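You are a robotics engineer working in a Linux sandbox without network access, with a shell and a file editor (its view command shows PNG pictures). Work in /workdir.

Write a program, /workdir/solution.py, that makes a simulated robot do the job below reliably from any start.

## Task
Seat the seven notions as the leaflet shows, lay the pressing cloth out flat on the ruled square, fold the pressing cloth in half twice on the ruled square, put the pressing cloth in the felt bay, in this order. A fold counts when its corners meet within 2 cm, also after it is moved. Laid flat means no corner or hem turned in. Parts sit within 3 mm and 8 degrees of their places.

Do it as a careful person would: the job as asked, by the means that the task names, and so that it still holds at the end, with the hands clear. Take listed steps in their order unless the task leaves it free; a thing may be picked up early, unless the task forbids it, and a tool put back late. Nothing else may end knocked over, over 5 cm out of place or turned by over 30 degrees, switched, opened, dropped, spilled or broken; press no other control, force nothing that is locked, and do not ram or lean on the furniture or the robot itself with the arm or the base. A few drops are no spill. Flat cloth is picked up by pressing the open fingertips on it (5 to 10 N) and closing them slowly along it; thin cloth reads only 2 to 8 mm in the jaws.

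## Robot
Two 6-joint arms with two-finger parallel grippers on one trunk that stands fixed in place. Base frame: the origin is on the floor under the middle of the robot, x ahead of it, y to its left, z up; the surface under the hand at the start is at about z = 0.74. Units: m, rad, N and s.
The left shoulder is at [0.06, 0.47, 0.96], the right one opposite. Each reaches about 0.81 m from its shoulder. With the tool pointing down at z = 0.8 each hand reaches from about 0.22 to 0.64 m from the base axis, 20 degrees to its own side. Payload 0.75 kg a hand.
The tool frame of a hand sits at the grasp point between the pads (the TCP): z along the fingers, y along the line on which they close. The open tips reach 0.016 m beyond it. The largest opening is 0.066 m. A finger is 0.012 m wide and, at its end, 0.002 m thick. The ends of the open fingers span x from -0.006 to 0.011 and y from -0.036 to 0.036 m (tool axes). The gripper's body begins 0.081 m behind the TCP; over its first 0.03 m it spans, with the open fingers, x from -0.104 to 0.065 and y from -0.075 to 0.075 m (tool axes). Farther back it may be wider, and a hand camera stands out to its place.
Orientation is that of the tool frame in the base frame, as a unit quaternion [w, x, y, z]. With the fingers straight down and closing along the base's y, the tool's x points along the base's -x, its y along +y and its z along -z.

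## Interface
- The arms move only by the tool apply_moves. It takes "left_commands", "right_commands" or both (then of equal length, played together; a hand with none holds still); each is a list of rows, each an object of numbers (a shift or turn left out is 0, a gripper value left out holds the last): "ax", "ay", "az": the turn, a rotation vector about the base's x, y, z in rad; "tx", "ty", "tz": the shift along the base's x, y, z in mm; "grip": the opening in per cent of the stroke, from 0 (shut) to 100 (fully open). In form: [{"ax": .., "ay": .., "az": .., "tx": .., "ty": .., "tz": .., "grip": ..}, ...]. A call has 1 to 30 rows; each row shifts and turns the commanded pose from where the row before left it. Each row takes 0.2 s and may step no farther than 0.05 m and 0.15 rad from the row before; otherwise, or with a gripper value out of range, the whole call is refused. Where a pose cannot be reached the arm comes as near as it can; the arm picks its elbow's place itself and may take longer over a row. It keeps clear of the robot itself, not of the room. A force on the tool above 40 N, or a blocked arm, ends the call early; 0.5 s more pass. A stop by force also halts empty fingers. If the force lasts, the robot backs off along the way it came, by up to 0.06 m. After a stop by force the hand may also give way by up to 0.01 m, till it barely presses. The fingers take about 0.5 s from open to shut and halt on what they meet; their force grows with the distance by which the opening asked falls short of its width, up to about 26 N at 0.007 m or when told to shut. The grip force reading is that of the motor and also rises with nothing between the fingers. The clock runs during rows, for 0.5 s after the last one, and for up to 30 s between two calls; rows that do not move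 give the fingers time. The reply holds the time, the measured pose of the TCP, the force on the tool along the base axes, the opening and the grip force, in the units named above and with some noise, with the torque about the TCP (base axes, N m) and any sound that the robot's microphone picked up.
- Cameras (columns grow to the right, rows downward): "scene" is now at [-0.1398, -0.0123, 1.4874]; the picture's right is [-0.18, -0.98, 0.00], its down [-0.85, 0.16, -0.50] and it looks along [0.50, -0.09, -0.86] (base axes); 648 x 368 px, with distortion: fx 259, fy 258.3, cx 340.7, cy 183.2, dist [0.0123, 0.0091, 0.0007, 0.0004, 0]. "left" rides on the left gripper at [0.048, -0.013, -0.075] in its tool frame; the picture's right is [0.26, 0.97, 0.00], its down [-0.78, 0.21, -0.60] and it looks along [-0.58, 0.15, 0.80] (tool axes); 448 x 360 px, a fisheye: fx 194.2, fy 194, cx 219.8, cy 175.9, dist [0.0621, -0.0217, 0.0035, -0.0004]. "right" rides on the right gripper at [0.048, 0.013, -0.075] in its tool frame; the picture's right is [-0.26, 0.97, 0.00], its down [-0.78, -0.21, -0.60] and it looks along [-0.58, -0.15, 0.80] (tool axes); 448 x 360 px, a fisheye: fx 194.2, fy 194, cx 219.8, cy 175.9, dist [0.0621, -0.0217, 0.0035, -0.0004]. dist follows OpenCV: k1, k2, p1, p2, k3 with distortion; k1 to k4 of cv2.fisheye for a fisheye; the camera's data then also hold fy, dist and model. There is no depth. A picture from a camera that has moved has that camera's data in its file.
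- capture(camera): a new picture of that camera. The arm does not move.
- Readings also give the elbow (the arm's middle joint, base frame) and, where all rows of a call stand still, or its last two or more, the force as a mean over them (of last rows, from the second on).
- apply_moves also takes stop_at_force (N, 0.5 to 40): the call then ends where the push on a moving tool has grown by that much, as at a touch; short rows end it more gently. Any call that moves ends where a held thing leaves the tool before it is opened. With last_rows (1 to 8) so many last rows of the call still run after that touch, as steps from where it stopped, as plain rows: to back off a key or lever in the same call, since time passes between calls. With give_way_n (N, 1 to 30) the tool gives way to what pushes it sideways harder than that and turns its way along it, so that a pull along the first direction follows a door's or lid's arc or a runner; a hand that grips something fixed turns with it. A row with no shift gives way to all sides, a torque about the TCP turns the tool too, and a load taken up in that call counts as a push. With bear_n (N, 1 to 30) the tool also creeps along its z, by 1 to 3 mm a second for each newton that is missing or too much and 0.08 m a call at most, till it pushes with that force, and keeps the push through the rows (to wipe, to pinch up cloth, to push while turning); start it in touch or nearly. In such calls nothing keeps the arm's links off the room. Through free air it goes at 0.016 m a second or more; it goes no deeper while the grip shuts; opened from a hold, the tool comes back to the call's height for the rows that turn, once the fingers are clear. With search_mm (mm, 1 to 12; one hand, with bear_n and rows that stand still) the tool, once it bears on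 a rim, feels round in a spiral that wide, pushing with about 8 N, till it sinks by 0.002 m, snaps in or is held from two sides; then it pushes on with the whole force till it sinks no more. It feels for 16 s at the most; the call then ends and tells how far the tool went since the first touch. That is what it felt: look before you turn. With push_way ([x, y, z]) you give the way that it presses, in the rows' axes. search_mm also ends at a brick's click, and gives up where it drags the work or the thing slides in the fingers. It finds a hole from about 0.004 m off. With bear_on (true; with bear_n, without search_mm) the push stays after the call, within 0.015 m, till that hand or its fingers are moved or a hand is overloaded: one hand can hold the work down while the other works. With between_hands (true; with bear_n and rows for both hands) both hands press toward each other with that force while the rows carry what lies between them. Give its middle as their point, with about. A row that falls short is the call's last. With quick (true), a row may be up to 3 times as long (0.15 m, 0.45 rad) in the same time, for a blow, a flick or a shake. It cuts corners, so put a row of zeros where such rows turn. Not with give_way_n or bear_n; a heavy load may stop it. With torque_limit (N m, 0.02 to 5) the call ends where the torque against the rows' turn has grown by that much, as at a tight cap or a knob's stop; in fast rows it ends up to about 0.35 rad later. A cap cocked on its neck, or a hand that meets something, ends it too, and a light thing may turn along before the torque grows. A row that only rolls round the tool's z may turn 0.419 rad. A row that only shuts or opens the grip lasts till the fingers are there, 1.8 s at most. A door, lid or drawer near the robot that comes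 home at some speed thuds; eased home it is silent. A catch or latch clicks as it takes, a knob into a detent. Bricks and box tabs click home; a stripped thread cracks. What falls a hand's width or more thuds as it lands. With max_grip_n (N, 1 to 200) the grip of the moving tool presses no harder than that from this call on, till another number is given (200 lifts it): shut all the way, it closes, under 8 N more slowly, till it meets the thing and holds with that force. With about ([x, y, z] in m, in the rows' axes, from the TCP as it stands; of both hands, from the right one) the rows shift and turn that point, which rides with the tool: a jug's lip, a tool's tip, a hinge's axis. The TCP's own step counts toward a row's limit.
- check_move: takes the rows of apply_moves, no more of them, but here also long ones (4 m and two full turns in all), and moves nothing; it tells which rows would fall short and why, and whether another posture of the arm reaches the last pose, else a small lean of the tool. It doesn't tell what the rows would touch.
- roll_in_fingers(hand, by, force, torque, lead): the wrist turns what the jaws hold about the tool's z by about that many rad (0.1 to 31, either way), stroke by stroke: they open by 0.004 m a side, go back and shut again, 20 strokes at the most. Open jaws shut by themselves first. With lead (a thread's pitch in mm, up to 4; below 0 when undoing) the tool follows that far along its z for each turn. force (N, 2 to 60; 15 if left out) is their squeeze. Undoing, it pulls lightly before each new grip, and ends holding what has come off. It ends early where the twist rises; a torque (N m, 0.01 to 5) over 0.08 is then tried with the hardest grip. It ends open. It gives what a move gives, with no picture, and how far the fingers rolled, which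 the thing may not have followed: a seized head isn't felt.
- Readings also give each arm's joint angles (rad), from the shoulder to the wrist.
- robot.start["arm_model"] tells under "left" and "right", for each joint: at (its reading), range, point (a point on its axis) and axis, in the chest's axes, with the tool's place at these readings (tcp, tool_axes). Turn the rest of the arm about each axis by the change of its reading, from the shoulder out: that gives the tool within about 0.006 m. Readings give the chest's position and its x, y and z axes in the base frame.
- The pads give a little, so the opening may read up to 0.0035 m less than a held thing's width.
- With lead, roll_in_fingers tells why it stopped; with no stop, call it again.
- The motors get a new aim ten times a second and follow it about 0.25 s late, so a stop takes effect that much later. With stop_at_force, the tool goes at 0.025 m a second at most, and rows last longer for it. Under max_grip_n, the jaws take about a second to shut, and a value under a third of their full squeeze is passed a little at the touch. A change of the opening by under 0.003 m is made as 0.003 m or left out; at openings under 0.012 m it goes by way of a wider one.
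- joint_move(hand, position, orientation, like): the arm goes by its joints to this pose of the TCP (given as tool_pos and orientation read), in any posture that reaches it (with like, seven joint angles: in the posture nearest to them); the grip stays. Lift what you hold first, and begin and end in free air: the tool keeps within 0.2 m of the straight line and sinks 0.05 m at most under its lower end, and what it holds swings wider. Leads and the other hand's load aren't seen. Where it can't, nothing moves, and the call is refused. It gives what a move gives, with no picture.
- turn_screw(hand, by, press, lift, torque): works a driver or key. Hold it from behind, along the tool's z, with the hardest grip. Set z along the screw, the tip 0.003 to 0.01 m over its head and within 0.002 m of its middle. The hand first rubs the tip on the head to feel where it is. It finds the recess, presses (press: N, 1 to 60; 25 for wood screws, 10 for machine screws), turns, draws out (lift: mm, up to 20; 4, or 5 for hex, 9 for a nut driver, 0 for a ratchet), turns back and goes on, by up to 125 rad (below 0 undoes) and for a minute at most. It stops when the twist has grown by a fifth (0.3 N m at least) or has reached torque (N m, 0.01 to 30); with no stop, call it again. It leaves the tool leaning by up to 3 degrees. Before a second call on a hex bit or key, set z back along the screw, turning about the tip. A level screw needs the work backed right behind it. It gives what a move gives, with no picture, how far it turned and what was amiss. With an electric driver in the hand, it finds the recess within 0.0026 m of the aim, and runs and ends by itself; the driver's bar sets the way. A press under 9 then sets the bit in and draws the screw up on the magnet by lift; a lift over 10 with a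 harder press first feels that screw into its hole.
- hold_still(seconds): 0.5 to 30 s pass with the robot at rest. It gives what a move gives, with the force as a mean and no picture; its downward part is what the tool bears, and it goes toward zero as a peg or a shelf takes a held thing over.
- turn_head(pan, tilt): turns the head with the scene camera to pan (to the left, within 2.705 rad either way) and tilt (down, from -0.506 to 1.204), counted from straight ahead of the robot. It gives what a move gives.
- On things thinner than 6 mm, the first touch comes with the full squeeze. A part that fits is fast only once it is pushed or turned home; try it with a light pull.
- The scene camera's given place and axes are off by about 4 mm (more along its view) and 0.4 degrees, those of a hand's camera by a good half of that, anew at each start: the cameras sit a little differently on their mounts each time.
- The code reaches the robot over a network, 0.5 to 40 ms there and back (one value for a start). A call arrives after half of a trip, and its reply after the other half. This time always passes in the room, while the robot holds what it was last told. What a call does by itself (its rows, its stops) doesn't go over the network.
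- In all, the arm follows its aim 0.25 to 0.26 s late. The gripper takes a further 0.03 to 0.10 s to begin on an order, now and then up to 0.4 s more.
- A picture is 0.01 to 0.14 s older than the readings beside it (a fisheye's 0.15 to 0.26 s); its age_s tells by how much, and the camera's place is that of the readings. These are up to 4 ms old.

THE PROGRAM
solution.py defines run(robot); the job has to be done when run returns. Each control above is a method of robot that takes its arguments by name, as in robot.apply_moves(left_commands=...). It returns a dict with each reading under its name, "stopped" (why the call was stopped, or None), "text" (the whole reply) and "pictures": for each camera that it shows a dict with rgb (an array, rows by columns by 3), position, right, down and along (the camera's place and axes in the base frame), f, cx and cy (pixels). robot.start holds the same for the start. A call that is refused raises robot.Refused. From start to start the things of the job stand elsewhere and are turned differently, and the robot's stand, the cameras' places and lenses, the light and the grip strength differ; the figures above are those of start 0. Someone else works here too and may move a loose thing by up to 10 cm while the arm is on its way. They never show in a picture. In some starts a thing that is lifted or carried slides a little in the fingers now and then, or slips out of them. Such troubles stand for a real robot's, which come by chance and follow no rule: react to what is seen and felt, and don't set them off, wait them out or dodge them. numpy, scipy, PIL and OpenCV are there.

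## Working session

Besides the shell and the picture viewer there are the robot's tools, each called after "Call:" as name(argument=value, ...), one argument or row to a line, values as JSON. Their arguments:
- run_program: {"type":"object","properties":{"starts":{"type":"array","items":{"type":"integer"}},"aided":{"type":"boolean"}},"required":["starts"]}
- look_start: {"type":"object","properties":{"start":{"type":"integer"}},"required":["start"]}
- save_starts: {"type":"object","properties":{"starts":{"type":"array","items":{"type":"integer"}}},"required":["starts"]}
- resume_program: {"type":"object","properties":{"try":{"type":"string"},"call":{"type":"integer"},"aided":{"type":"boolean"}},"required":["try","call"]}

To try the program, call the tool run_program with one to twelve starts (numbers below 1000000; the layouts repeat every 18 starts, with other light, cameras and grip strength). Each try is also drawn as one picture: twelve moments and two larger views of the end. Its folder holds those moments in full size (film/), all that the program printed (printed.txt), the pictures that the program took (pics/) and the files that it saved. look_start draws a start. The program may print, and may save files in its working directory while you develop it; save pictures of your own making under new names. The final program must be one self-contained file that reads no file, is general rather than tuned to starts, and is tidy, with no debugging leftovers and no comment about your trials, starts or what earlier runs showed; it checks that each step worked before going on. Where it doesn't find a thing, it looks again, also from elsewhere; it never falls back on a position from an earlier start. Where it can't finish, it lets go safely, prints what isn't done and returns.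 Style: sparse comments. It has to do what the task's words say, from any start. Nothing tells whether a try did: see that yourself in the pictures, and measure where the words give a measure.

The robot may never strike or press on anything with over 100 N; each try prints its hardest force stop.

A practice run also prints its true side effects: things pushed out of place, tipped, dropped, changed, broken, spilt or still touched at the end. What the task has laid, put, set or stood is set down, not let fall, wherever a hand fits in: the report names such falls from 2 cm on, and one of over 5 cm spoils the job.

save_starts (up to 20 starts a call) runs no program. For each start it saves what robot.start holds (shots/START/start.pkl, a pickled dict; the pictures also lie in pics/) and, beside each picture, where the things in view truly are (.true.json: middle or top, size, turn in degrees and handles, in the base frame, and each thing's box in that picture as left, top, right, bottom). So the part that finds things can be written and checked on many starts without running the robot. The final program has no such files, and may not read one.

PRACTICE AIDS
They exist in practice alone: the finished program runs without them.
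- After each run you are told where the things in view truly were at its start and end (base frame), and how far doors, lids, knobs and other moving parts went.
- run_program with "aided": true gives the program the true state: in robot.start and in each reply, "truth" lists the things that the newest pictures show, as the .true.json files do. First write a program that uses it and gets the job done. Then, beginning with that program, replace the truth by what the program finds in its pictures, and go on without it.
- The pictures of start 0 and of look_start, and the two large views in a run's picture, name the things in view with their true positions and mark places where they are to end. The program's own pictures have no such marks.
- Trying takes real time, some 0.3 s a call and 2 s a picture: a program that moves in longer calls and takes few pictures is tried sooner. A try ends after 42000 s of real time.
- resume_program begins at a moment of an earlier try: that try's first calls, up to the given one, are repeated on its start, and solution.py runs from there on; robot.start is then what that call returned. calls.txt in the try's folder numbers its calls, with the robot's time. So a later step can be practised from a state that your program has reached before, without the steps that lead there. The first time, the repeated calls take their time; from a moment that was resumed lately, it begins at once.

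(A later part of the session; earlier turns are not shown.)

View /workdir/view/a.png

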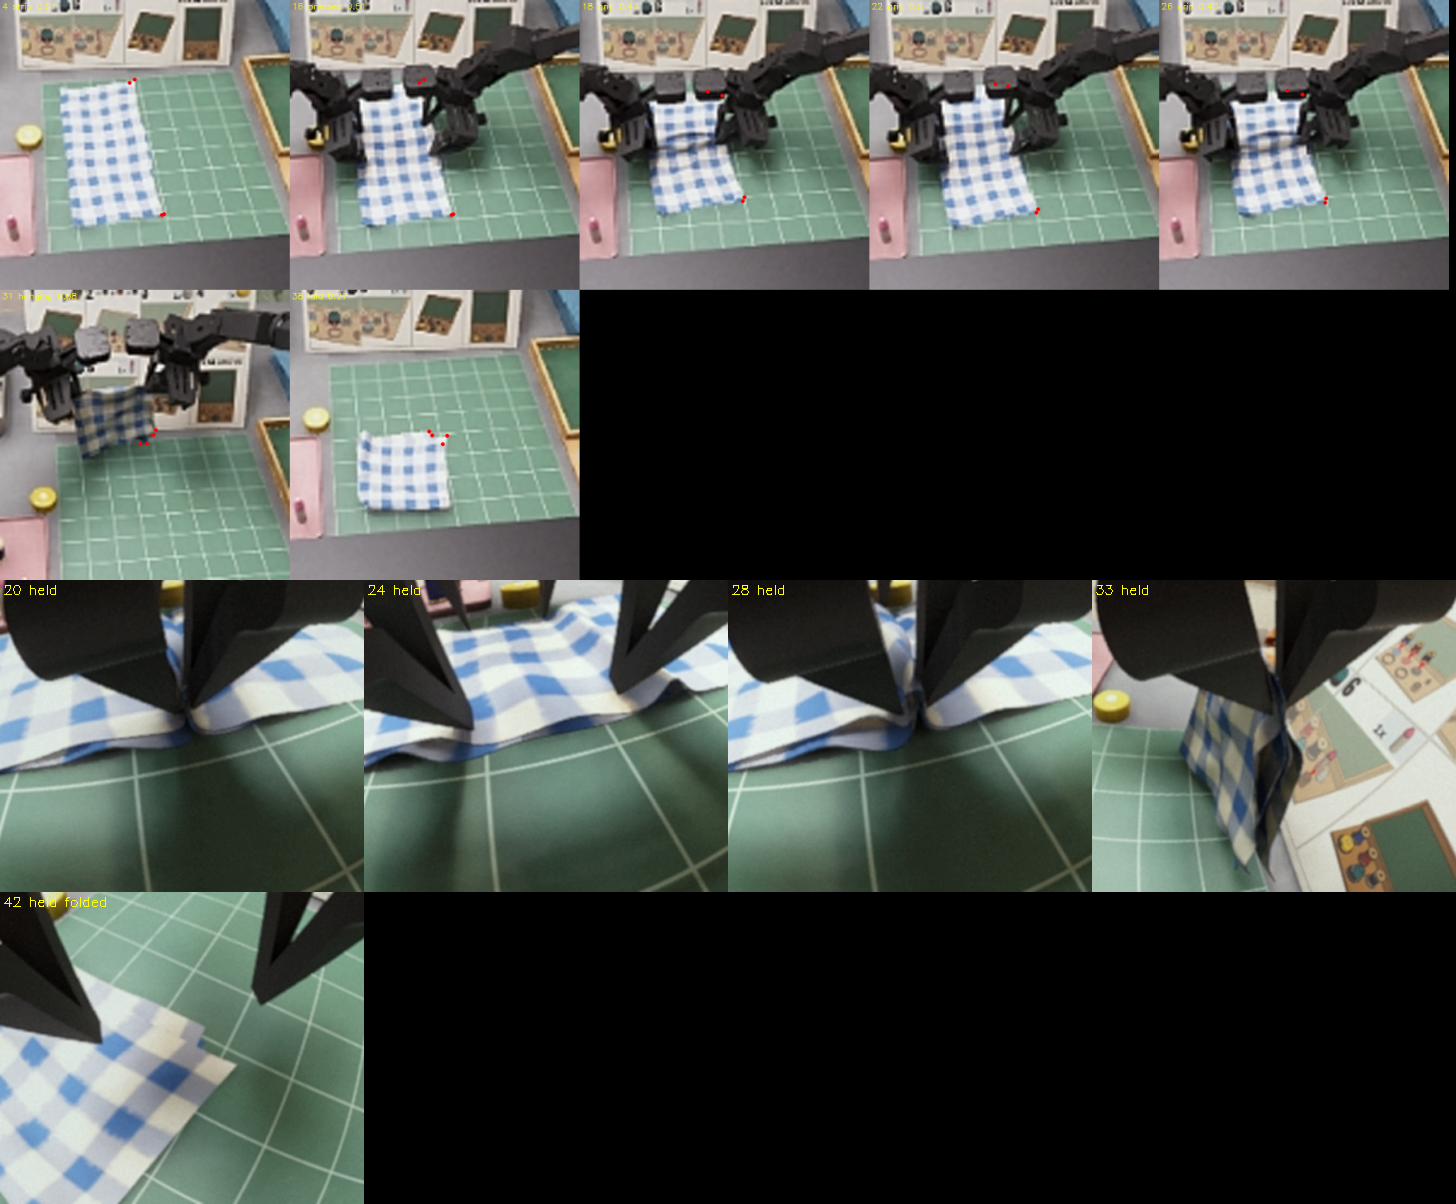

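```bash
cd /workdir && cat > e51.py <<'EOF'
def brief(tag):
    v=_scene(RIG); keep(tag,v); C=(1e3*(np.array(SPY.truth['pressing cloth']['own_corners'])-SPY.truth['ruled square']['top'])).round().astype(int)
    print(SPY.n,tag,C.tolist(),'top',C[0,0]-C[3,0],'low',C[1,0]-C[2,0],[round(1e3*a.width,1) for a in RIG.arms])
def shut(rig,poses,w=0.0,rows=2,load=10):
    for _ in range(3):
        if rig.grip(dict.fromkeys(poses,w),rows): break
        rig.play({arm:[arm.pose.shifted(UP*(pose.p[2]-arm.pose.p[2]))]*2 for arm,pose in poses.items()},loads=load)
def body(robot):
    rig,L,R=resume(robot); m=rig.mat
    P.update(Q); c=survey(rig).sheet(); brief("strip"); C=own(rig); C=C[np.argsort(C[:,0])]; A,B=C[2:].mean(0),C[:2].mean(0)
    b=at_height((A+B)/2,TABLE); n=np.cross(UP,unit(at_height(A-B,0))); a=b+n*(((c[0].p+c[3].p)/2-b)@n)
    c=Crease(rig,a,b,-1,m([-0.115,0,0]))
    hover(rig,c.poses); [look_on_mat(rig,a) for a in rig.arms]
    if not variant(rig,L,R,c): return
    c.hang(); brief('hanging'); keep('held',rig.look(R)); c.lay(); rig.park(*rig.arms); brief('laid'); gaps(rig); mark(rig,'fold 2')
    closeup(rig,R,own(rig).mean(0)-[0.0,-0.03,0],'held folded')
EOF
./p.sh e51.py 088 'Q={}
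def variant(rig,L,R,c):
    l,r={L:c.poses[L]},{R:c.poses[R]}
    press(rig,l,{L:0.066},10); shut(rig,l,rows=8); brief("left"); keep("held",rig.look(R))
    press(rig,r,{R:0.066},10); keep("held",rig.look(R)); shut(rig,r); brief("right"); keep("held",rig.look(R))
    return True'
```

```text
(no output)
```

Call:
resume_program(
  try="088_start3",
  call=284,
  aided=true,
)

```text
start 3: the program ran to its end; ended at 536 s after 42 calls; force stops 0; side effects: none; picture: runs/090_start3/film.png
truly, at the start (base frame, m): blue cotton reel middle [0.334, 0.115, 0.764], turned -46.0 degrees; red cotton reel middle [0.315, 0.236, 0.764], turned -20.0 degrees; black cotton reel middle [0.345, 0.179, 0.764], turned -22.0 degrees; tailors thimble middle [0.392, 0.263, 0.755], turned -48.0 degrees; round tape measure middle [0.455, 0.065, 0.751], turned -150.0 degrees; little pincushion middle [0.266, 0.125, 0.763], turned 104.0 degrees; chalk pen middle [0.252, 0.062, 0.776], turned -48.0 degrees; pressing cloth middle [0.52, 0.241, 0.756], its own corners [[0.473, 0.346, 0.741], [0.46, 0.2, 0.74], [0.578, 0.187, 0.741], [0.589, 0.336, 0.741]], 30% lying open; ruled square top [0.4, -0.18, 0.74], turned -90.0 degrees; felt bay top [0.475, -0.515, 0.748], turned -90.0 degrees; pink notions tray middle [0.312, 0.165, 0.746], turned -90.0 degrees; leaflet middle [0.701, -0.163, 0.873], turned -93.0 degrees; wooden fitting tray middle [0.41, -0.515, 0.758], turned -90.0 degrees
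truly, at the end (base frame, m): blue cotton reel middle [0.334, 0.115, 0.764], turned -46.0 degrees; red cotton reel middle [0.315, 0.236, 0.764], turned -20.0 degrees; black cotton reel middle [0.345, 0.179, 0.764], turned -22.0 degrees; tailors thimble middle [0.392, 0.263, 0.755], turned -48.0 degrees; round tape measure middle [0.44, 0.035, 0.751], turned 168.0 degrees; little pincushion middle [0.266, 0.125, 0.763], turned 104.0 degrees; chalk pen middle [0.252, 0.062, 0.776], turned -48.0 degrees; pressing cloth middle [0.327, -0.11, 0.746], its own corners [[0.4, -0.188, 0.745], [0.387, -0.181, 0.742], [0.386, -0.197, 0.741], [0.365, -0.19, 0.741]], 25% lying open; ruled square top [0.4, -0.18, 0.74], turned -90.0 degrees; felt bay top [0.475, -0.515, 0.748], turned -90.0 degrees; leaflet middle [0.701, -0.163, 0.873], turned -93.0 degrees; pink notions tray middle [0.312, 0.165, 0.746], turned -90.0 degrees; wooden fitting tray middle [0.41, -0.515, 0.758], turned -90.0 degrees
4 strip [[170, 6, 6], [167, 16, 1], [-128, 7, 1], [-127, 3, 1]] top 297 low 295 [0.0, 0.0]
14 left [[165, 36, 4], [161, 45, 1], [-125, 29, 1], [-123, 27, 1]] top 288 low 286 [4.1, 66.0]
25 right [[132, 6, 3], [131, 19, 1], [-69, -9, 1], [-70, -6, 2]] top 202 low 200 [3.7, 3.7]
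30 hanging [[185, 4, 32], [165, 14, 42], [157, -13, 41], [158, 2, 49]] top 27 low 8 [3.4, 3.1]
38 laid [[0, -8, 5], [-13, -1, 2], [-14, -17, 1], [-35, -10, 1]] top 35 low 1 [29.6, 30.3]
gaps {'01': (15, 15), '02': (17, 17), '03': (35, 35), '12': (16, 16), '13': (24, 24), '23': (22, 22)}
== call 38 t 530.2 fold 2
42 held folded [-13, -1, 2] 0.25
```

```bash
cd /workdir && ./v2.sh 090 : held
```

```text
(no output)
```

View /workdir/view/a.png

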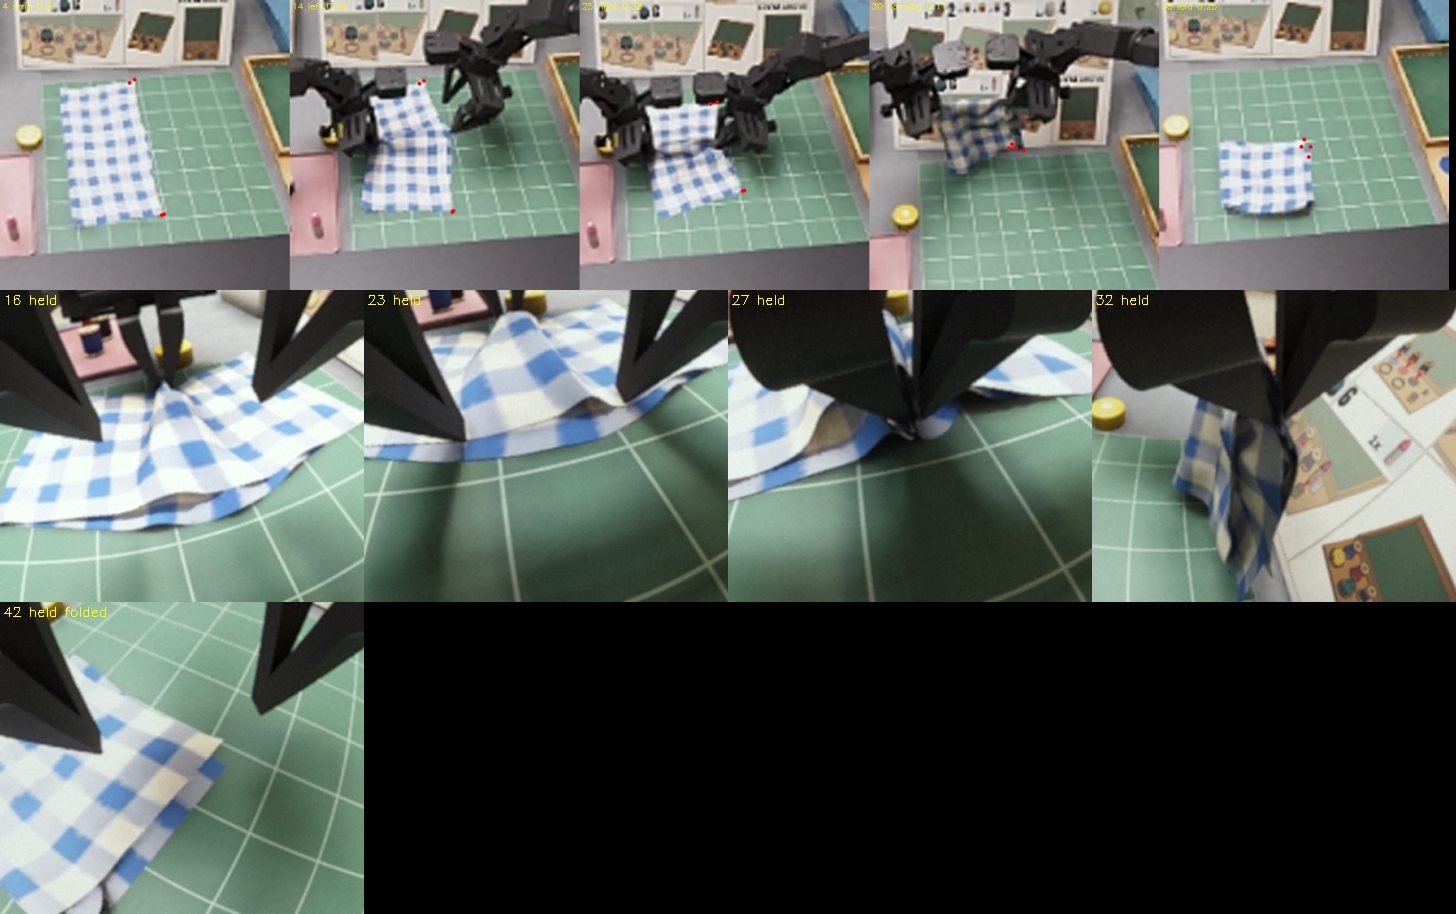

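```bash
cd /workdir && ./p.sh e51.py 088 'Q={"width":0.042,"inset":0.02}
def variant(rig,L,R,c):
    c.poses[R]=c.poses[R].shifted(-0.004*c.along)
    l,r={L:c.poses[L]},{R:c.poses[R]}
    press(rig,l,{L:0.042},10); shut(rig,l,rows=3); brief("left"); keep("held",rig.look(R))
    press(rig,r,{R:0.042},10); keep("held",rig.look(R)); shut(rig,r,rows=2); brief("right"); keep("held",rig.look(R))
    return True'
```

```text
(no output)
```

Call:
resume_program(
  try="088_start3",
  call=284,
  aided=true,
)

```text
start 3: the program ran to its end; ended at 530 s after 42 calls; force stops 0; side effects: none; picture: runs/091_start3/film.png
truly, at the start (base frame, m): blue cotton reel middle [0.334, 0.115, 0.764], turned -46.0 degrees; red cotton reel middle [0.315, 0.236, 0.764], turned -20.0 degrees; black cotton reel middle [0.345, 0.179, 0.764], turned -22.0 degrees; tailors thimble middle [0.392, 0.263, 0.755], turned -48.0 degrees; round tape measure middle [0.455, 0.065, 0.751], turned -150.0 degrees; little pincushion middle [0.266, 0.125, 0.763], turned 104.0 degrees; chalk pen middle [0.252, 0.062, 0.776], turned -48.0 degrees; pressing cloth middle [0.52, 0.241, 0.756], its own corners [[0.473, 0.346, 0.741], [0.46, 0.2, 0.74], [0.578, 0.187, 0.741], [0.589, 0.336, 0.741]], 30% lying open; ruled square top [0.4, -0.18, 0.74], turned -90.0 degrees; felt bay top [0.475, -0.515, 0.748], turned -90.0 degrees; pink notions tray middle [0.312, 0.165, 0.746], turned -90.0 degrees; leaflet middle [0.701, -0.163, 0.873], turned -93.0 degrees; wooden fitting tray middle [0.41, -0.515, 0.758], turned -90.0 degrees
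truly, at the end (base frame, m): blue cotton reel middle [0.334, 0.115, 0.764], turned -46.0 degrees; red cotton reel middle [0.315, 0.236, 0.764], turned -20.0 degrees; black cotton reel middle [0.345, 0.179, 0.764], turned -22.0 degrees; tailors thimble middle [0.392, 0.263, 0.755], turned -48.0 degrees; round tape measure middle [0.44, 0.035, 0.751], turned 168.0 degrees; little pincushion middle [0.266, 0.125, 0.763], turned 104.0 degrees; chalk pen middle [0.252, 0.062, 0.776], turned -48.0 degrees; pressing cloth middle [0.334, -0.108, 0.746], its own corners [[0.39, -0.19, 0.746], [0.411, -0.166, 0.742], [0.416, -0.182, 0.741], [0.386, -0.185, 0.741]], 28% lying open; ruled square top [0.4, -0.18, 0.74], turned -90.0 degrees; felt bay top [0.475, -0.515, 0.748], turned -90.0 degrees; leaflet middle [0.701, -0.163, 0.873], turned -93.0 degrees; pink notions tray middle [0.312, 0.165, 0.746], turned -90.0 degrees; wooden fitting tray middle [0.41, -0.515, 0.758], turned -90.0 degrees
4 strip [[170, 6, 6], [167, 16, 1], [-128, 7, 1], [-127, 3, 1]] top 297 low 295 [0.0, 0.0]
14 left [[166, 34, 2], [161, 43, 1], [-127, 19, 1], [-125, 16, 1]] top 291 low 288 [1.4, 66.0]
25 right [[125, -5, 4], [152, 30, 1], [-101, -5, 1], [-89, -7, 1]] top 214 low 253 [1.4, 2.0]
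30 hanging [[184, -12, 57], [158, 20, 25], [150, -7, 20], [153, -6, 40]] top 31 low 8 [1.4, 2.0]
   [call 36 stop] None ["left hand out of reach, approached as far as the arm can: row 2 (row 2: the arm would meet the robot's body; short by 0.013 m and 0.0 rad)"]
38 laid [[-10, -10, 6], [11, 14, 2], [16, -2, 1], [-14, -5, 1]] top 4 low -5 [30.6, 29.9]
gaps {'01': (32, 32), '02': (27, 28), '03': (6, 8), '12': (17, 17), '13': (31, 31), '23': (30, 30)}
== call 38 t 523.6 fold 2
42 held folded [11, 14, 2] 0.28
```

```bash
cd /workdir && ./v2.sh 091 : held
```

```text
(no output)
```

View /workdir/view/a.png

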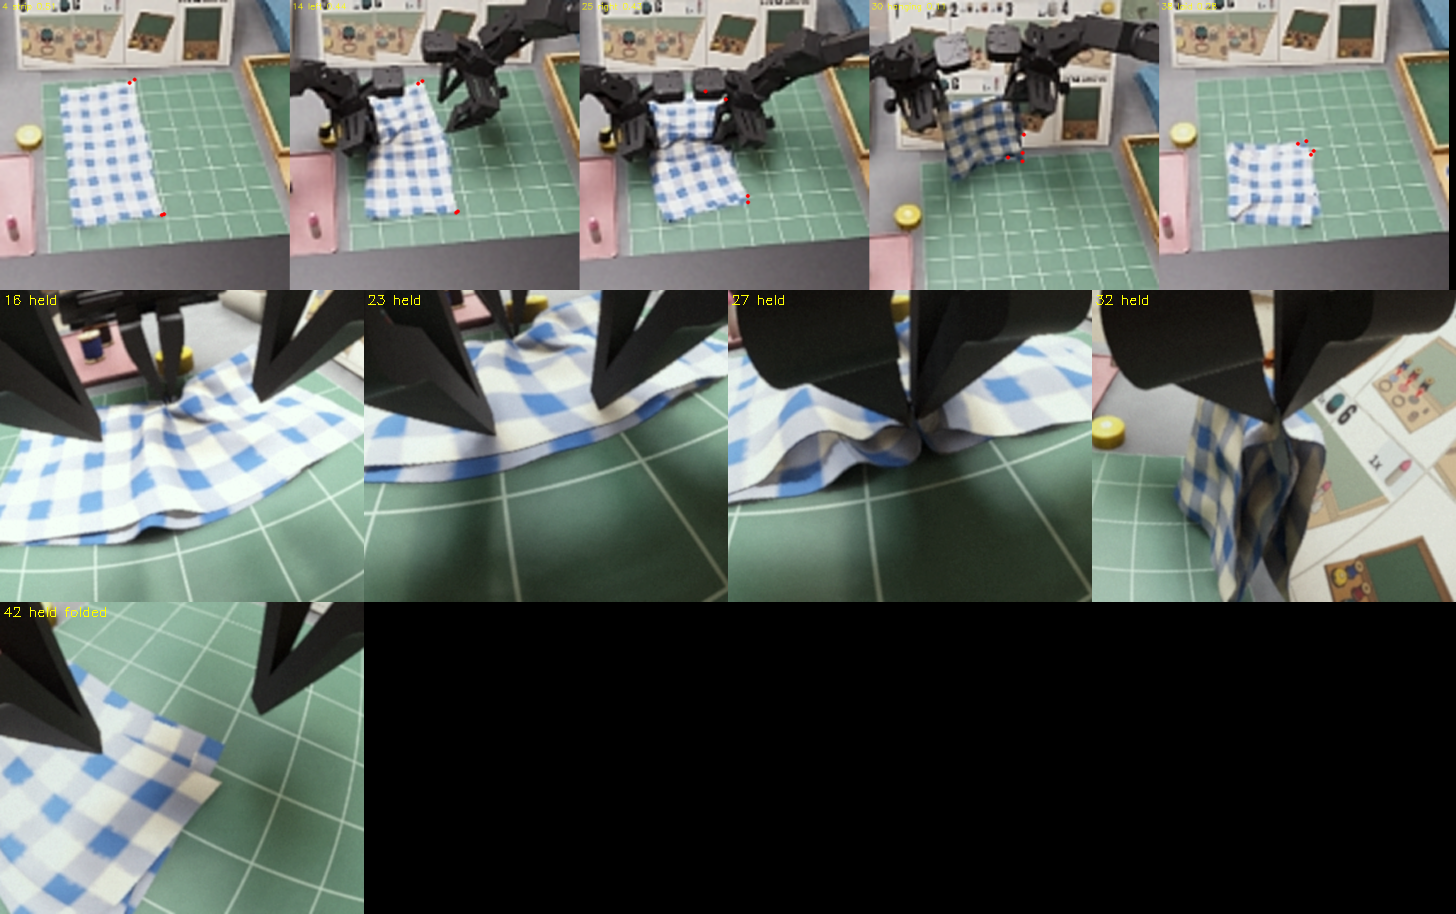

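```bash
cd /workdir && ./p.sh e51.py 088 'Q={"width":0.066,"inset":0.03}
def variant(rig,L,R,c):
    l={L:touching(c.ends[L],bearing(c.along),0.2)}
    rig.go(R,c.poses[R].shifted(UP*0.06+0.09*c.along))
    press(rig,l,{L:0.066},10); shut(rig,l,rows=8); brief("left"); keep("held",rig.look(R))
    tip=l[L]([0,0,TIP])
    for z,lean in ((0.03,0.35),(0.06,0.5),(0.1,0.6),(0.15,0.6)):
        Rr=tool_axes(bearing(c.along),lean*c.along[:2]); rig.move({L:Pose(tip+UP*z-Rr@[0,0,TIP],Rr)},0.01); brief("up"); keep("held",rig.look(R))
    mark(rig,"hung")
    return False'
```

```text
(no output)
```

Call:
resume_program(
  try="088_start3",
  call=284,
  aided=true,
)

```text
start 3: the program ran to its end; ended at 498 s after 34 calls; force stops 0; side effects: none; picture: runs/092_start3/film.png
truly, at the start (base frame, m): blue cotton reel middle [0.334, 0.115, 0.764], turned -46.0 degrees; red cotton reel middle [0.315, 0.236, 0.764], turned -20.0 degrees; black cotton reel middle [0.345, 0.179, 0.764], turned -22.0 degrees; tailors thimble middle [0.392, 0.263, 0.755], turned -48.0 degrees; round tape measure middle [0.455, 0.065, 0.751], turned -150.0 degrees; little pincushion middle [0.266, 0.125, 0.763], turned 104.0 degrees; chalk pen middle [0.252, 0.062, 0.776], turned -48.0 degrees; pressing cloth middle [0.52, 0.241, 0.756], its own corners [[0.473, 0.346, 0.741], [0.46, 0.2, 0.74], [0.578, 0.187, 0.741], [0.589, 0.336, 0.741]], 30% lying open; ruled square top [0.4, -0.18, 0.74], turned -90.0 degrees; felt bay top [0.475, -0.515, 0.748], turned -90.0 degrees; pink notions tray middle [0.312, 0.165, 0.746], turned -90.0 degrees; leaflet middle [0.701, -0.163, 0.873], turned -93.0 degrees; wooden fitting tray middle [0.41, -0.515, 0.758], turned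 -90.0 degrees
truly, at the end (base frame, m): blue cotton reel middle [0.334, 0.115, 0.764], turned -46.0 degrees; red cotton reel middle [0.315, 0.236, 0.764], turned -20.0 degrees; black cotton reel middle [0.345, 0.179, 0.764], turned -22.0 degrees; tailors thimble middle [0.392, 0.263, 0.755], turned -48.0 degrees; round tape measure middle [0.44, 0.035, 0.751], turned 168.0 degrees; little pincushion middle [0.266, 0.125, 0.763], turned 104.0 degrees; chalk pen middle [0.252, 0.062, 0.776], turned -48.0 degrees; pressing cloth middle [0.414, -0.101, 0.742], its own corners [[0.57, -0.173, 0.746], [0.567, -0.164, 0.741], [0.272, -0.173, 0.741], [0.273, -0.177, 0.741]], 51% lying open; ruled square top [0.4, -0.18, 0.74], turned -90.0 degrees; felt bay top [0.475, -0.515, 0.748], turned -90.0 degrees; leaflet middle [0.701, -0.163, 0.873], turned -93.0 degrees; wooden fitting tray middle [0.41, -0.515, 0.758], turned -90.0 degrees; pink notions tray middle [0.312, 0.165, 0.746], turned -90.0 degrees; folded blue t-shirt middle [0.705, -0.57, 0.771], turned -89.0 degrees; folded blue t-shirt middle [0.715, -0.566, 0.75], turned -91.0 degrees; mending basket middle [0.745, 0.215, 0.767], turned -90.0 degrees
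4 strip [[170, 6, 6], [167, 16, 1], [-128, 7, 1], [-127, 3, 1]] top 297 low 295 [0.0, 0.0]
   [call 12 stop] None ['left hand out of reach, approached as far as the arm can: row 7 (row 7: joint 2 at its end (1 is at the shoulder); short by 0.01 m and 0.017 rad)']
   [call 13 stop] None ['left hand out of reach, approached as far as the arm can: row 1 (row 1: joint 2 at its end (1 is at the shoulder); short by 0.006 m and 0.0 rad)']
   [call 14 stop] None ['left hand out of reach, approached as far as the arm can: row 1 (row 1: joint 2 at its end (1 is at the shoulder); short by 0.01 m and 0.0 rad)']
16 left [[170, 6, 6], [167, 16, 1], [-128, 7, 1], [-127, 3, 1]] top 297 low 295 [0.0, 66.0]
20 up [[170, 7, 6], [167, 16, 1], [-128, 7, 1], [-127, 3, 1]] top 297 low 295 [0.0, 66.0]
24 up [[170, 7, 6], [167, 16, 1], [-128, 7, 1], [-127, 3, 1]] top 297 low 295 [0.0, 66.0]
28 up [[170, 7, 6], [167, 16, 1], [-128, 7, 1], [-127, 3, 1]] top 297 low 295 [0.0, 66.0]
32 up [[170, 7, 6], [167, 16, 1], [-128, 7, 1], [-127, 3, 1]] top 297 low 295 [0.0, 66.0]
== call 34 t 498.0 hung
```

```bash
cd /workdir && cat > hf.py <<'EOF'
from dev import *
V=[v for r in sys.argv[1].split(',') for v in views(r) if v.fisheye and v.tag.startswith(tuple(sys.argv[2].split(',')))]
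show('a',montage([label(big(upright(v)[0:,60:400],0.95),f'{v.call} {v.tag}') for v in V],5,1.0))
EOF
sed 's/hw.py/hf.py/' v2.sh > v3.sh; chmod +x v3.sh; ./v3.sh 092 1: held
```

```text
(no output)
```

View /workdir/view/a.png

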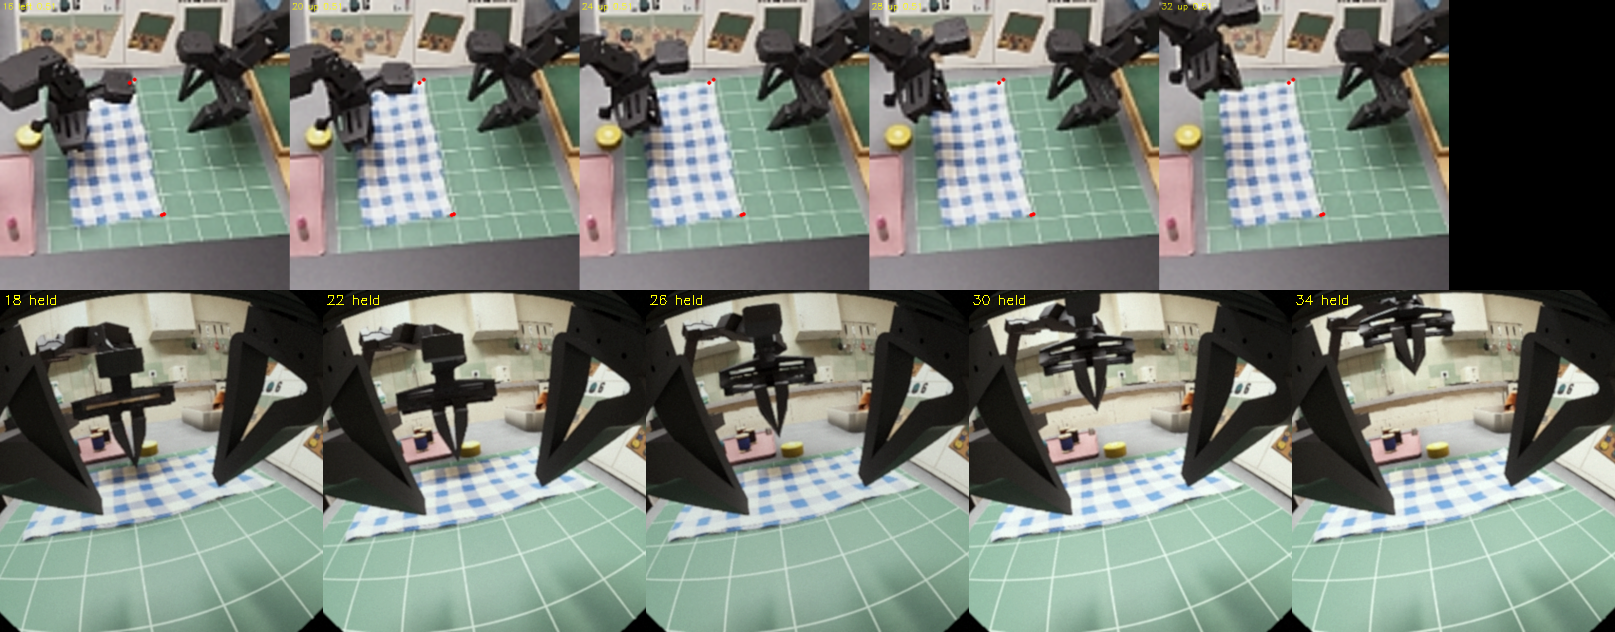

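```bash
cd /workdir && ./p.sh e51.py 088 'Q={"width":0.066,"inset":0.03}
def variant(rig,L,R,c):
    l={L:c.poses[L]}
    rig.go(R,c.poses[R].shifted(UP*0.06+0.07*c.along))
    press(rig,l,{L:0.066},10); shut(rig,l,rows=8); brief("left"); keep("held",rig.look(R))
    tip=l[L]([0,0,TIP])
    for z,lean in ((0.03,0.55),(0.06,0.7),(0.1,0.85),(0.15,0.85)):
        Rr=tool_axes(bearing(c.along),lean*c.along[:2]); rig.move({L:Pose(tip+UP*z-Rr@[0,0,TIP],Rr)},0.01); brief("up"); keep("held",rig.look(R))
    mark(rig,"hung")
    return False'
```

```text
(no output)
```

Call:
resume_program(
  try="088_start3",
  call=284,
  aided=true,
)

```text
start 3: the program ran to its end; ended at 504 s after 34 calls; force stops 0; side effects: visit cloth is still touched; picture: runs/093_start3/film.png
truly, at the start (base frame, m): blue cotton reel middle [0.334, 0.115, 0.764], turned -46.0 degrees; red cotton reel middle [0.315, 0.236, 0.764], turned -20.0 degrees; black cotton reel middle [0.345, 0.179, 0.764], turned -22.0 degrees; tailors thimble middle [0.392, 0.263, 0.755], turned -48.0 degrees; round tape measure middle [0.455, 0.065, 0.751], turned -150.0 degrees; little pincushion middle [0.266, 0.125, 0.763], turned 104.0 degrees; chalk pen middle [0.252, 0.062, 0.776], turned -48.0 degrees; pressing cloth middle [0.52, 0.241, 0.756], its own corners [[0.473, 0.346, 0.741], [0.46, 0.2, 0.74], [0.578, 0.187, 0.741], [0.589, 0.336, 0.741]], 30% lying open; ruled square top [0.4, -0.18, 0.74], turned -90.0 degrees; felt bay top [0.475, -0.515, 0.748], turned -90.0 degrees; pink notions tray middle [0.312, 0.165, 0.746], turned -90.0 degrees; leaflet middle [0.701, -0.163, 0.873], turned -93.0 degrees; wooden fitting tray middle [0.41, -0.515, 0.758], turned -90.0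 degrees
truly, at the end (base frame, m): blue cotton reel middle [0.334, 0.115, 0.764], turned -46.0 degrees; red cotton reel middle [0.315, 0.236, 0.764], turned -20.0 degrees; black cotton reel middle [0.345, 0.179, 0.764], turned -22.0 degrees; tailors thimble middle [0.392, 0.263, 0.755], turned -48.0 degrees; round tape measure middle [0.44, 0.035, 0.751], turned 168.0 degrees; little pincushion middle [0.266, 0.125, 0.763], turned 104.0 degrees; chalk pen middle [0.252, 0.062, 0.776], turned -48.0 degrees; pressing cloth middle [0.423, -0.079, 0.832], its own corners [[0.488, -0.055, 0.75], [0.482, -0.101, 0.756], [0.402, -0.122, 0.741], [0.412, -0.121, 0.75]], 14% lying open; ruled square top [0.4, -0.18, 0.74], turned -90.0 degrees; felt bay top [0.475, -0.515, 0.748], turned -90.0 degrees; leaflet middle [0.701, -0.163, 0.873], turned -93.0 degrees; pink notions tray middle [0.312, 0.165, 0.746], turned -90.0 degrees; wooden fitting tray middle [0.41, -0.515, 0.758], turned -90.0 degrees; mending basket middle [0.745, 0.215, 0.767], turned -90.0 degrees; patched orange t-shirt middle [0.756, 0.221, 0.778], its own corners (two of the hem, then the upper outer ends) [[0.786, 0.198, 0.745], [0.728, 0.209, 0.745], [0.661, 0.188, 0.745], [0.806, 0.264, 0.745]], the middle of its top edge [0.721, 0.225, 0.804], 17% lying open
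4 strip [[170, 6, 6], [167, 16, 1], [-128, 7, 1], [-127, 3, 1]] top 297 low 295 [0.0, 0.0]
16 left [[165, 23, 5], [162, 32, 1], [-122, 25, 1], [-117, 24, 1]] top 282 low 284 [8.8, 66.0]
20 up [[157, 26, 5], [153, 35, 1], [-126, 35, 1], [-121, 33, 1]] top 278 low 279 [2.4, 66.0]
24 up [[145, 31, 4], [141, 40, 1], [-108, 49, 1], [-103, 47, 1]] top 248 low 249 [2.4, 66.0]
28 up [[117, 34, 1], [109, 42, 1], [-68, 46, 1], [-61, 44, 2]] top 178 low 177 [2.4, 66.0]
32 up [[87, 127, 9], [82, 81, 14], [1, 58, 1], [10, 59, 8]] top 77 low 81 [2.4, 66.0]
== call 34 t 503.5 hung
```

```bash
cd /workdir && ./v3.sh 093 1: held
```

```text
(no output)
```

View /workdir/view/a.png

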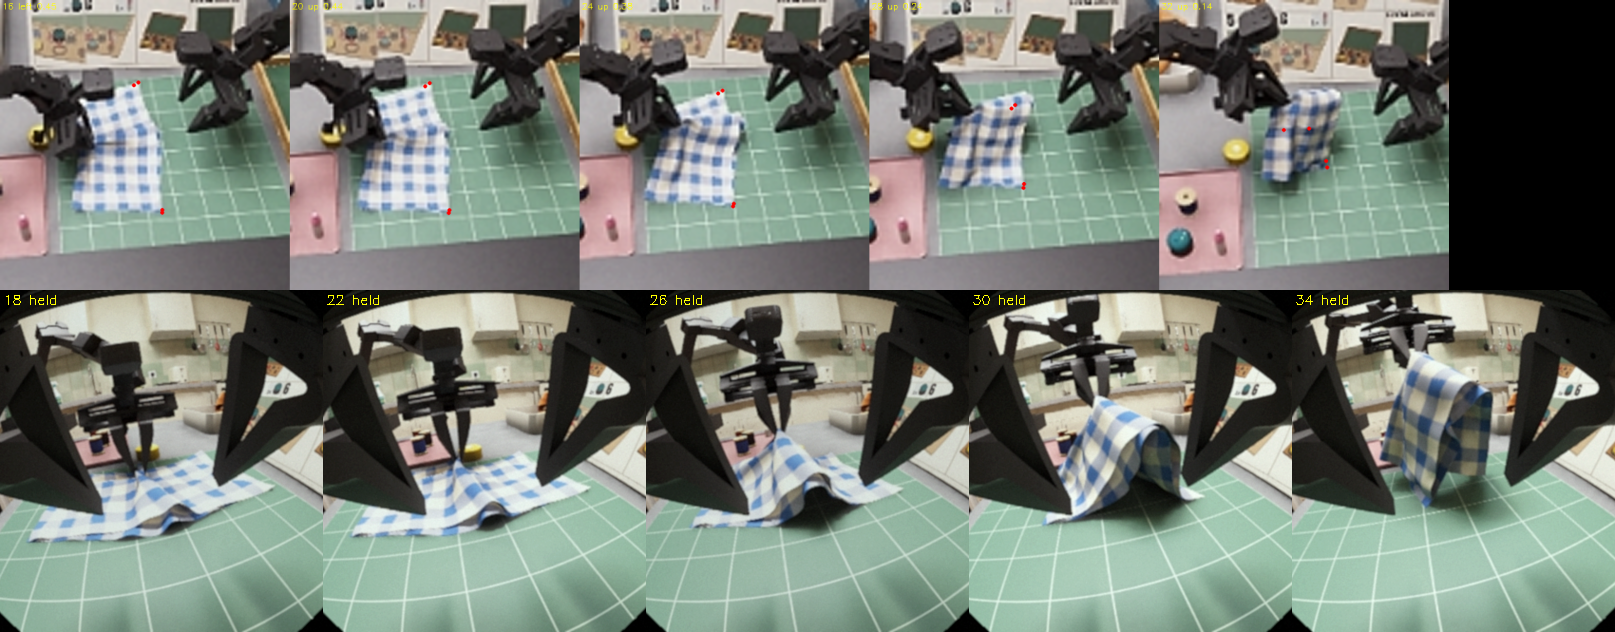

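```bash
cd /workdir && cat > e52.py <<'EOF'
def brief(tag):
    v=_scene(RIG); keep(tag,v); C=(1e3*(np.array(SPY.truth['pressing cloth']['own_corners'])-SPY.truth['ruled square']['top'])).round().astype(int)
    print(SPY.n,tag,C.tolist(),'top z',round(1e3*(SPY.truth['pressing cloth']['top_z']-TABLE)),[round(1e3*a.width,1) for a in RIG.arms])
K=dict(linset=0.03,rinset=0.024,W=0.066,lift=0.1,lean=0.85,zc=0.075,dx=0.0,dz=0.0); K.update(Q)
def body(robot):
    rig,L,R=resume(robot); m=rig.mat
    c=survey(rig).sheet(); brief("strip"); C=own(rig); C=C[np.argsort(C[:,0])]; A,B=C[2:].mean(0),C[:2].mean(0)
    b=at_height((A+B)/2,TABLE); n=np.cross(UP,unit(at_height(A-B,0))); a=b+n*(((c[0].p+c[3].p)/2-b)@n)
    P['inset']=0; d=unit(A-B)*K['dx']
    c=Crease(rig,a-n*K['linset']+d,b+n*K['rinset']+d,-1,m([-0.11,0,0]))
    print([mm(p) for p in c.ends.values()],[np.degrees(length(yaw_and_lean(p.R)[1])).round() for p in c.poses.values()])
    hover(rig,c.poses); [look_on_mat(rig,a) for a in rig.arms]
    rig.go(R,c.poses[R].shifted(UP*0.11+0.06*c.along))
    l={L:c.poses[L]}; gather(rig,l,K['W'],10,0.008); brief('left')
    tip=l[L]([0,0,TIP]); lean0=length(yaw_and_lean(l[L].R)[1])
    def up(t):
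        Rr=tool_axes(bearing(c.along),(lean0+(K['lean']-lean0)*t)*c.along[:2]); return Pose(tip+UP*K['lift']*t-Rr@[0,0,TIP],Rr)
    rig.move({L:[up(t) for t in (0.3,0.6,1)]},0.01); brief('up'); keep('held',rig.look(R))
    g=c.poses[R].shifted(UP*K['zc'])
    rig.go(R,[g.shifted(UP*0.04+0.02*c.along),g],0.012,within=0.002); keep('held',rig.look(R))
    rig.grip({R:0.0},6); brief('clamped'); keep('held',rig.look(R))
    c.poses[R]=c.poses[R].shifted(UP*K['dz'])
    c.carry((0,c.drop+0.02),(c.start,c.drop+0.025,P['back'][0])); rig.pause(1.0)
    brief('hanging'); keep('held',rig.look(R)); c.lay(); rig.park(*rig.arms); brief('laid'); gaps(rig); mark(rig,'fold 2')
    closeup(rig,R,own(rig).mean(0)-[0.0,-0.03,0],'held folded')
EOF
./p.sh e52.py 088 'Q={}'
```

```text
(no output)
```

Call:
resume_program(
  try="088_start3",
  call=284,
  aided=true,
)

```text
start 3: the program ran to its end; ended at 546 s after 43 calls; force stops 0; side effects: none; picture: runs/094_start3/film.png
truly, at the start (base frame, m): blue cotton reel middle [0.334, 0.115, 0.764], turned -46.0 degrees; red cotton reel middle [0.315, 0.236, 0.764], turned -20.0 degrees; black cotton reel middle [0.345, 0.179, 0.764], turned -22.0 degrees; tailors thimble middle [0.392, 0.263, 0.755], turned -48.0 degrees; round tape measure middle [0.455, 0.065, 0.751], turned -150.0 degrees; little pincushion middle [0.266, 0.125, 0.763], turned 104.0 degrees; chalk pen middle [0.252, 0.062, 0.776], turned -48.0 degrees; pressing cloth middle [0.52, 0.241, 0.756], its own corners [[0.473, 0.346, 0.741], [0.46, 0.2, 0.74], [0.578, 0.187, 0.741], [0.589, 0.336, 0.741]], 30% lying open; ruled square top [0.4, -0.18, 0.74], turned -90.0 degrees; felt bay top [0.475, -0.515, 0.748], turned -90.0 degrees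; pink notions tray middle [0.312, 0.165, 0.746], turned -90.0 degrees; leaflet middle [0.701, -0.163, 0.873], turned -93.0 degrees; wooden fitting tray middle [0.41, -0.515, 0.758], turned -90.0 degrees
truly, at the end (base frame, m): blue cotton reel middle [0.334, 0.115, 0.764], turned -46.0 degrees; red cotton reel middle [0.315, 0.236, 0.764], turned -20.0 degrees; black cotton reel middle [0.345, 0.179, 0.764], turned -22.0 degrees; tailors thimble middle [0.392, 0.263, 0.755], turned -48.0 degrees; round tape measure middle [0.44, 0.035, 0.751], turned 168.0 degrees; little pincushion middle [0.266, 0.125, 0.763], turned 104.0 degrees; chalk pen middle [0.252, 0.062, 0.776], turned -48.0 degrees; pressing cloth middle [0.33, -0.092, 0.744], its own corners [[0.392, -0.183, 0.743], [0.394, -0.166, 0.741], [0.425, -0.132, 0.741], [0.408, -0.149, 0.744]], 29% lying open; ruled square top [0.4, -0.18, 0.74], turned -90.0 degrees; felt bay top [0.475, -0.515, 0.748], turned -90.0 degrees; leaflet middle [0.701, -0.163, 0.873], turned -93.0 degrees; pink notions tray middle [0.312, 0.165, 0.746], turned -90.0 degrees; wooden fitting tray middle [0.41, -0.515, 0.758], turned -90.0 degrees
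4 strip [[170, 6, 6], [167, 16, 1], [-128, 7, 1], [-127, 3, 1]] top z 14 [0.0, 0.0]
[[17, 126, 0], [20, 32, 0]] [np.float64(32.0), np.float64(32.0)]
   [call 15 stop] stopped in row 7 (left hand): the held thing left the tool; the commanded pose is now the measured one []
18 left [[165, 26, 5], [161, 35, 1], [-126, 28, 1], [-123, 28, 2]] top z 22 [7.5, 66.0]
20 up [[75, 16, 1], [75, 26, 1], [-94, 52, 1], [-90, 52, 2]] top z 113 [2.4, 66.0]
27 clamped [[67, 15, 1], [67, 26, 1], [-88, 50, 1], [-80, 47, 1]] top z 115 [2.4, 3.1]
32 hanging [[215, 5, 50], [182, 16, 37], [153, 50, 1], [163, 31, 16]] top z 172 [2.4, 3.1]
40 laid [[-8, -3, 3], [-6, 14, 1], [25, 48, 1], [8, 31, 4]] top z 23 [30.3, 29.9]
gaps {'01': (17, 17), '02': (61, 61), '03': (38, 38), '12': (46, 46), '13': (22, 22), '23': (24, 24)}
== call 40 t 539.9 fold 2
43 held folded [25, 48, 1] 0.29
```

```bash
cd /workdir && ./v3.sh 094 1: held
```

```text
(no output)
```

View /workdir/view/a.png

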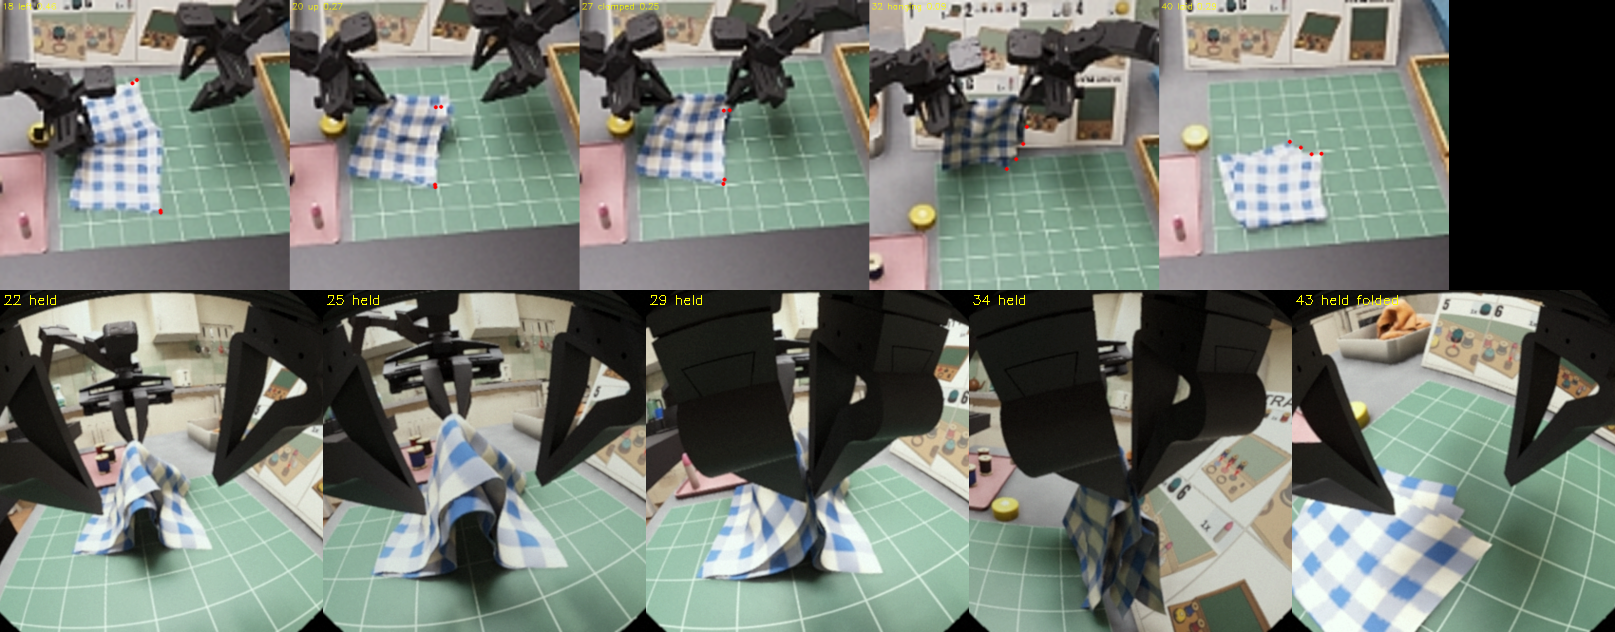

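```bash
cd /workdir && cat >> common.py <<'EOF'
def brief(tag):
    v=_scene(RIG); keep(tag,v); C=(1e3*(np.array(SPY.truth['pressing cloth']['own_corners'])-SPY.truth['ruled square']['top'])).round().astype(int)
    print(SPY.n,tag,C.tolist(),'top z',round(1e3*(SPY.truth['pressing cloth']['top_z']-TABLE)),[round(1e3*a.width,1) for a in RIG.arms])
def side_look(rig,p,tag='held side'):
    R=rig.right; Rr=tool_axes(np.pi/2,[0,0.55]); pose=Pose(at_height(p,TABLE+0.02)-[0,0.03,0]-Rr@[0,0,TIP],Rr)
    rig.go(R,[R.pose.shifted(UP*np.clip(0.84-R.pose.p[2],0,1)),pose.shifted(UP*0.06),pose],width=OPENING,within=0.01); keep(tag,rig.look(R))
EOF
cat > e53.py <<'EOF'
def body(robot):
    rig,L,R=resume(robot); m=rig.mat; brief('start'); c=own(rig).mean(0)
    side_look(rig,c-[0.1,0,0]); lift(rig,R,by=0.08)
    put_finger(rig,L,at_height(c+[-0.05,0.1,0],TABLE))
    for y in (0.02,0.07,0.12):
        a=at_height(c+[-0.08,y,0],TABLE+0.008); b=at_height(c+[-0.135,y,0],TABLE+0.004)
        if y>0.1:
            lift(rig,L,by=0.08); put_finger(rig,R,at_height(c+[-0.06,0.02,0],TABLE)); arm=L
        else: arm=R
        if y==0.07: continue
        pose=fingertip(arm,a); rig.go(arm,[pose.shifted(UP*0.06),pose.shifted(UP*0.02),pose],0.02,width=0.0,within=0.002)
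        stroke(rig,arm,[a,b],0,0.006); rig.play({arm:[fingertip(arm,at_height(b,TABLE))]*4},loads=np.array([2,5,6,6])); brief('pressed'); lift(rig,arm,by=0.06)
    lift(rig,L,R); rig.park(L); side_look(rig,c-[0.1,0,0]); rig.park(R); brief('ironed'); gaps(rig)
EOF
./x.sh e53.py 090
```

```text
(no output)
```

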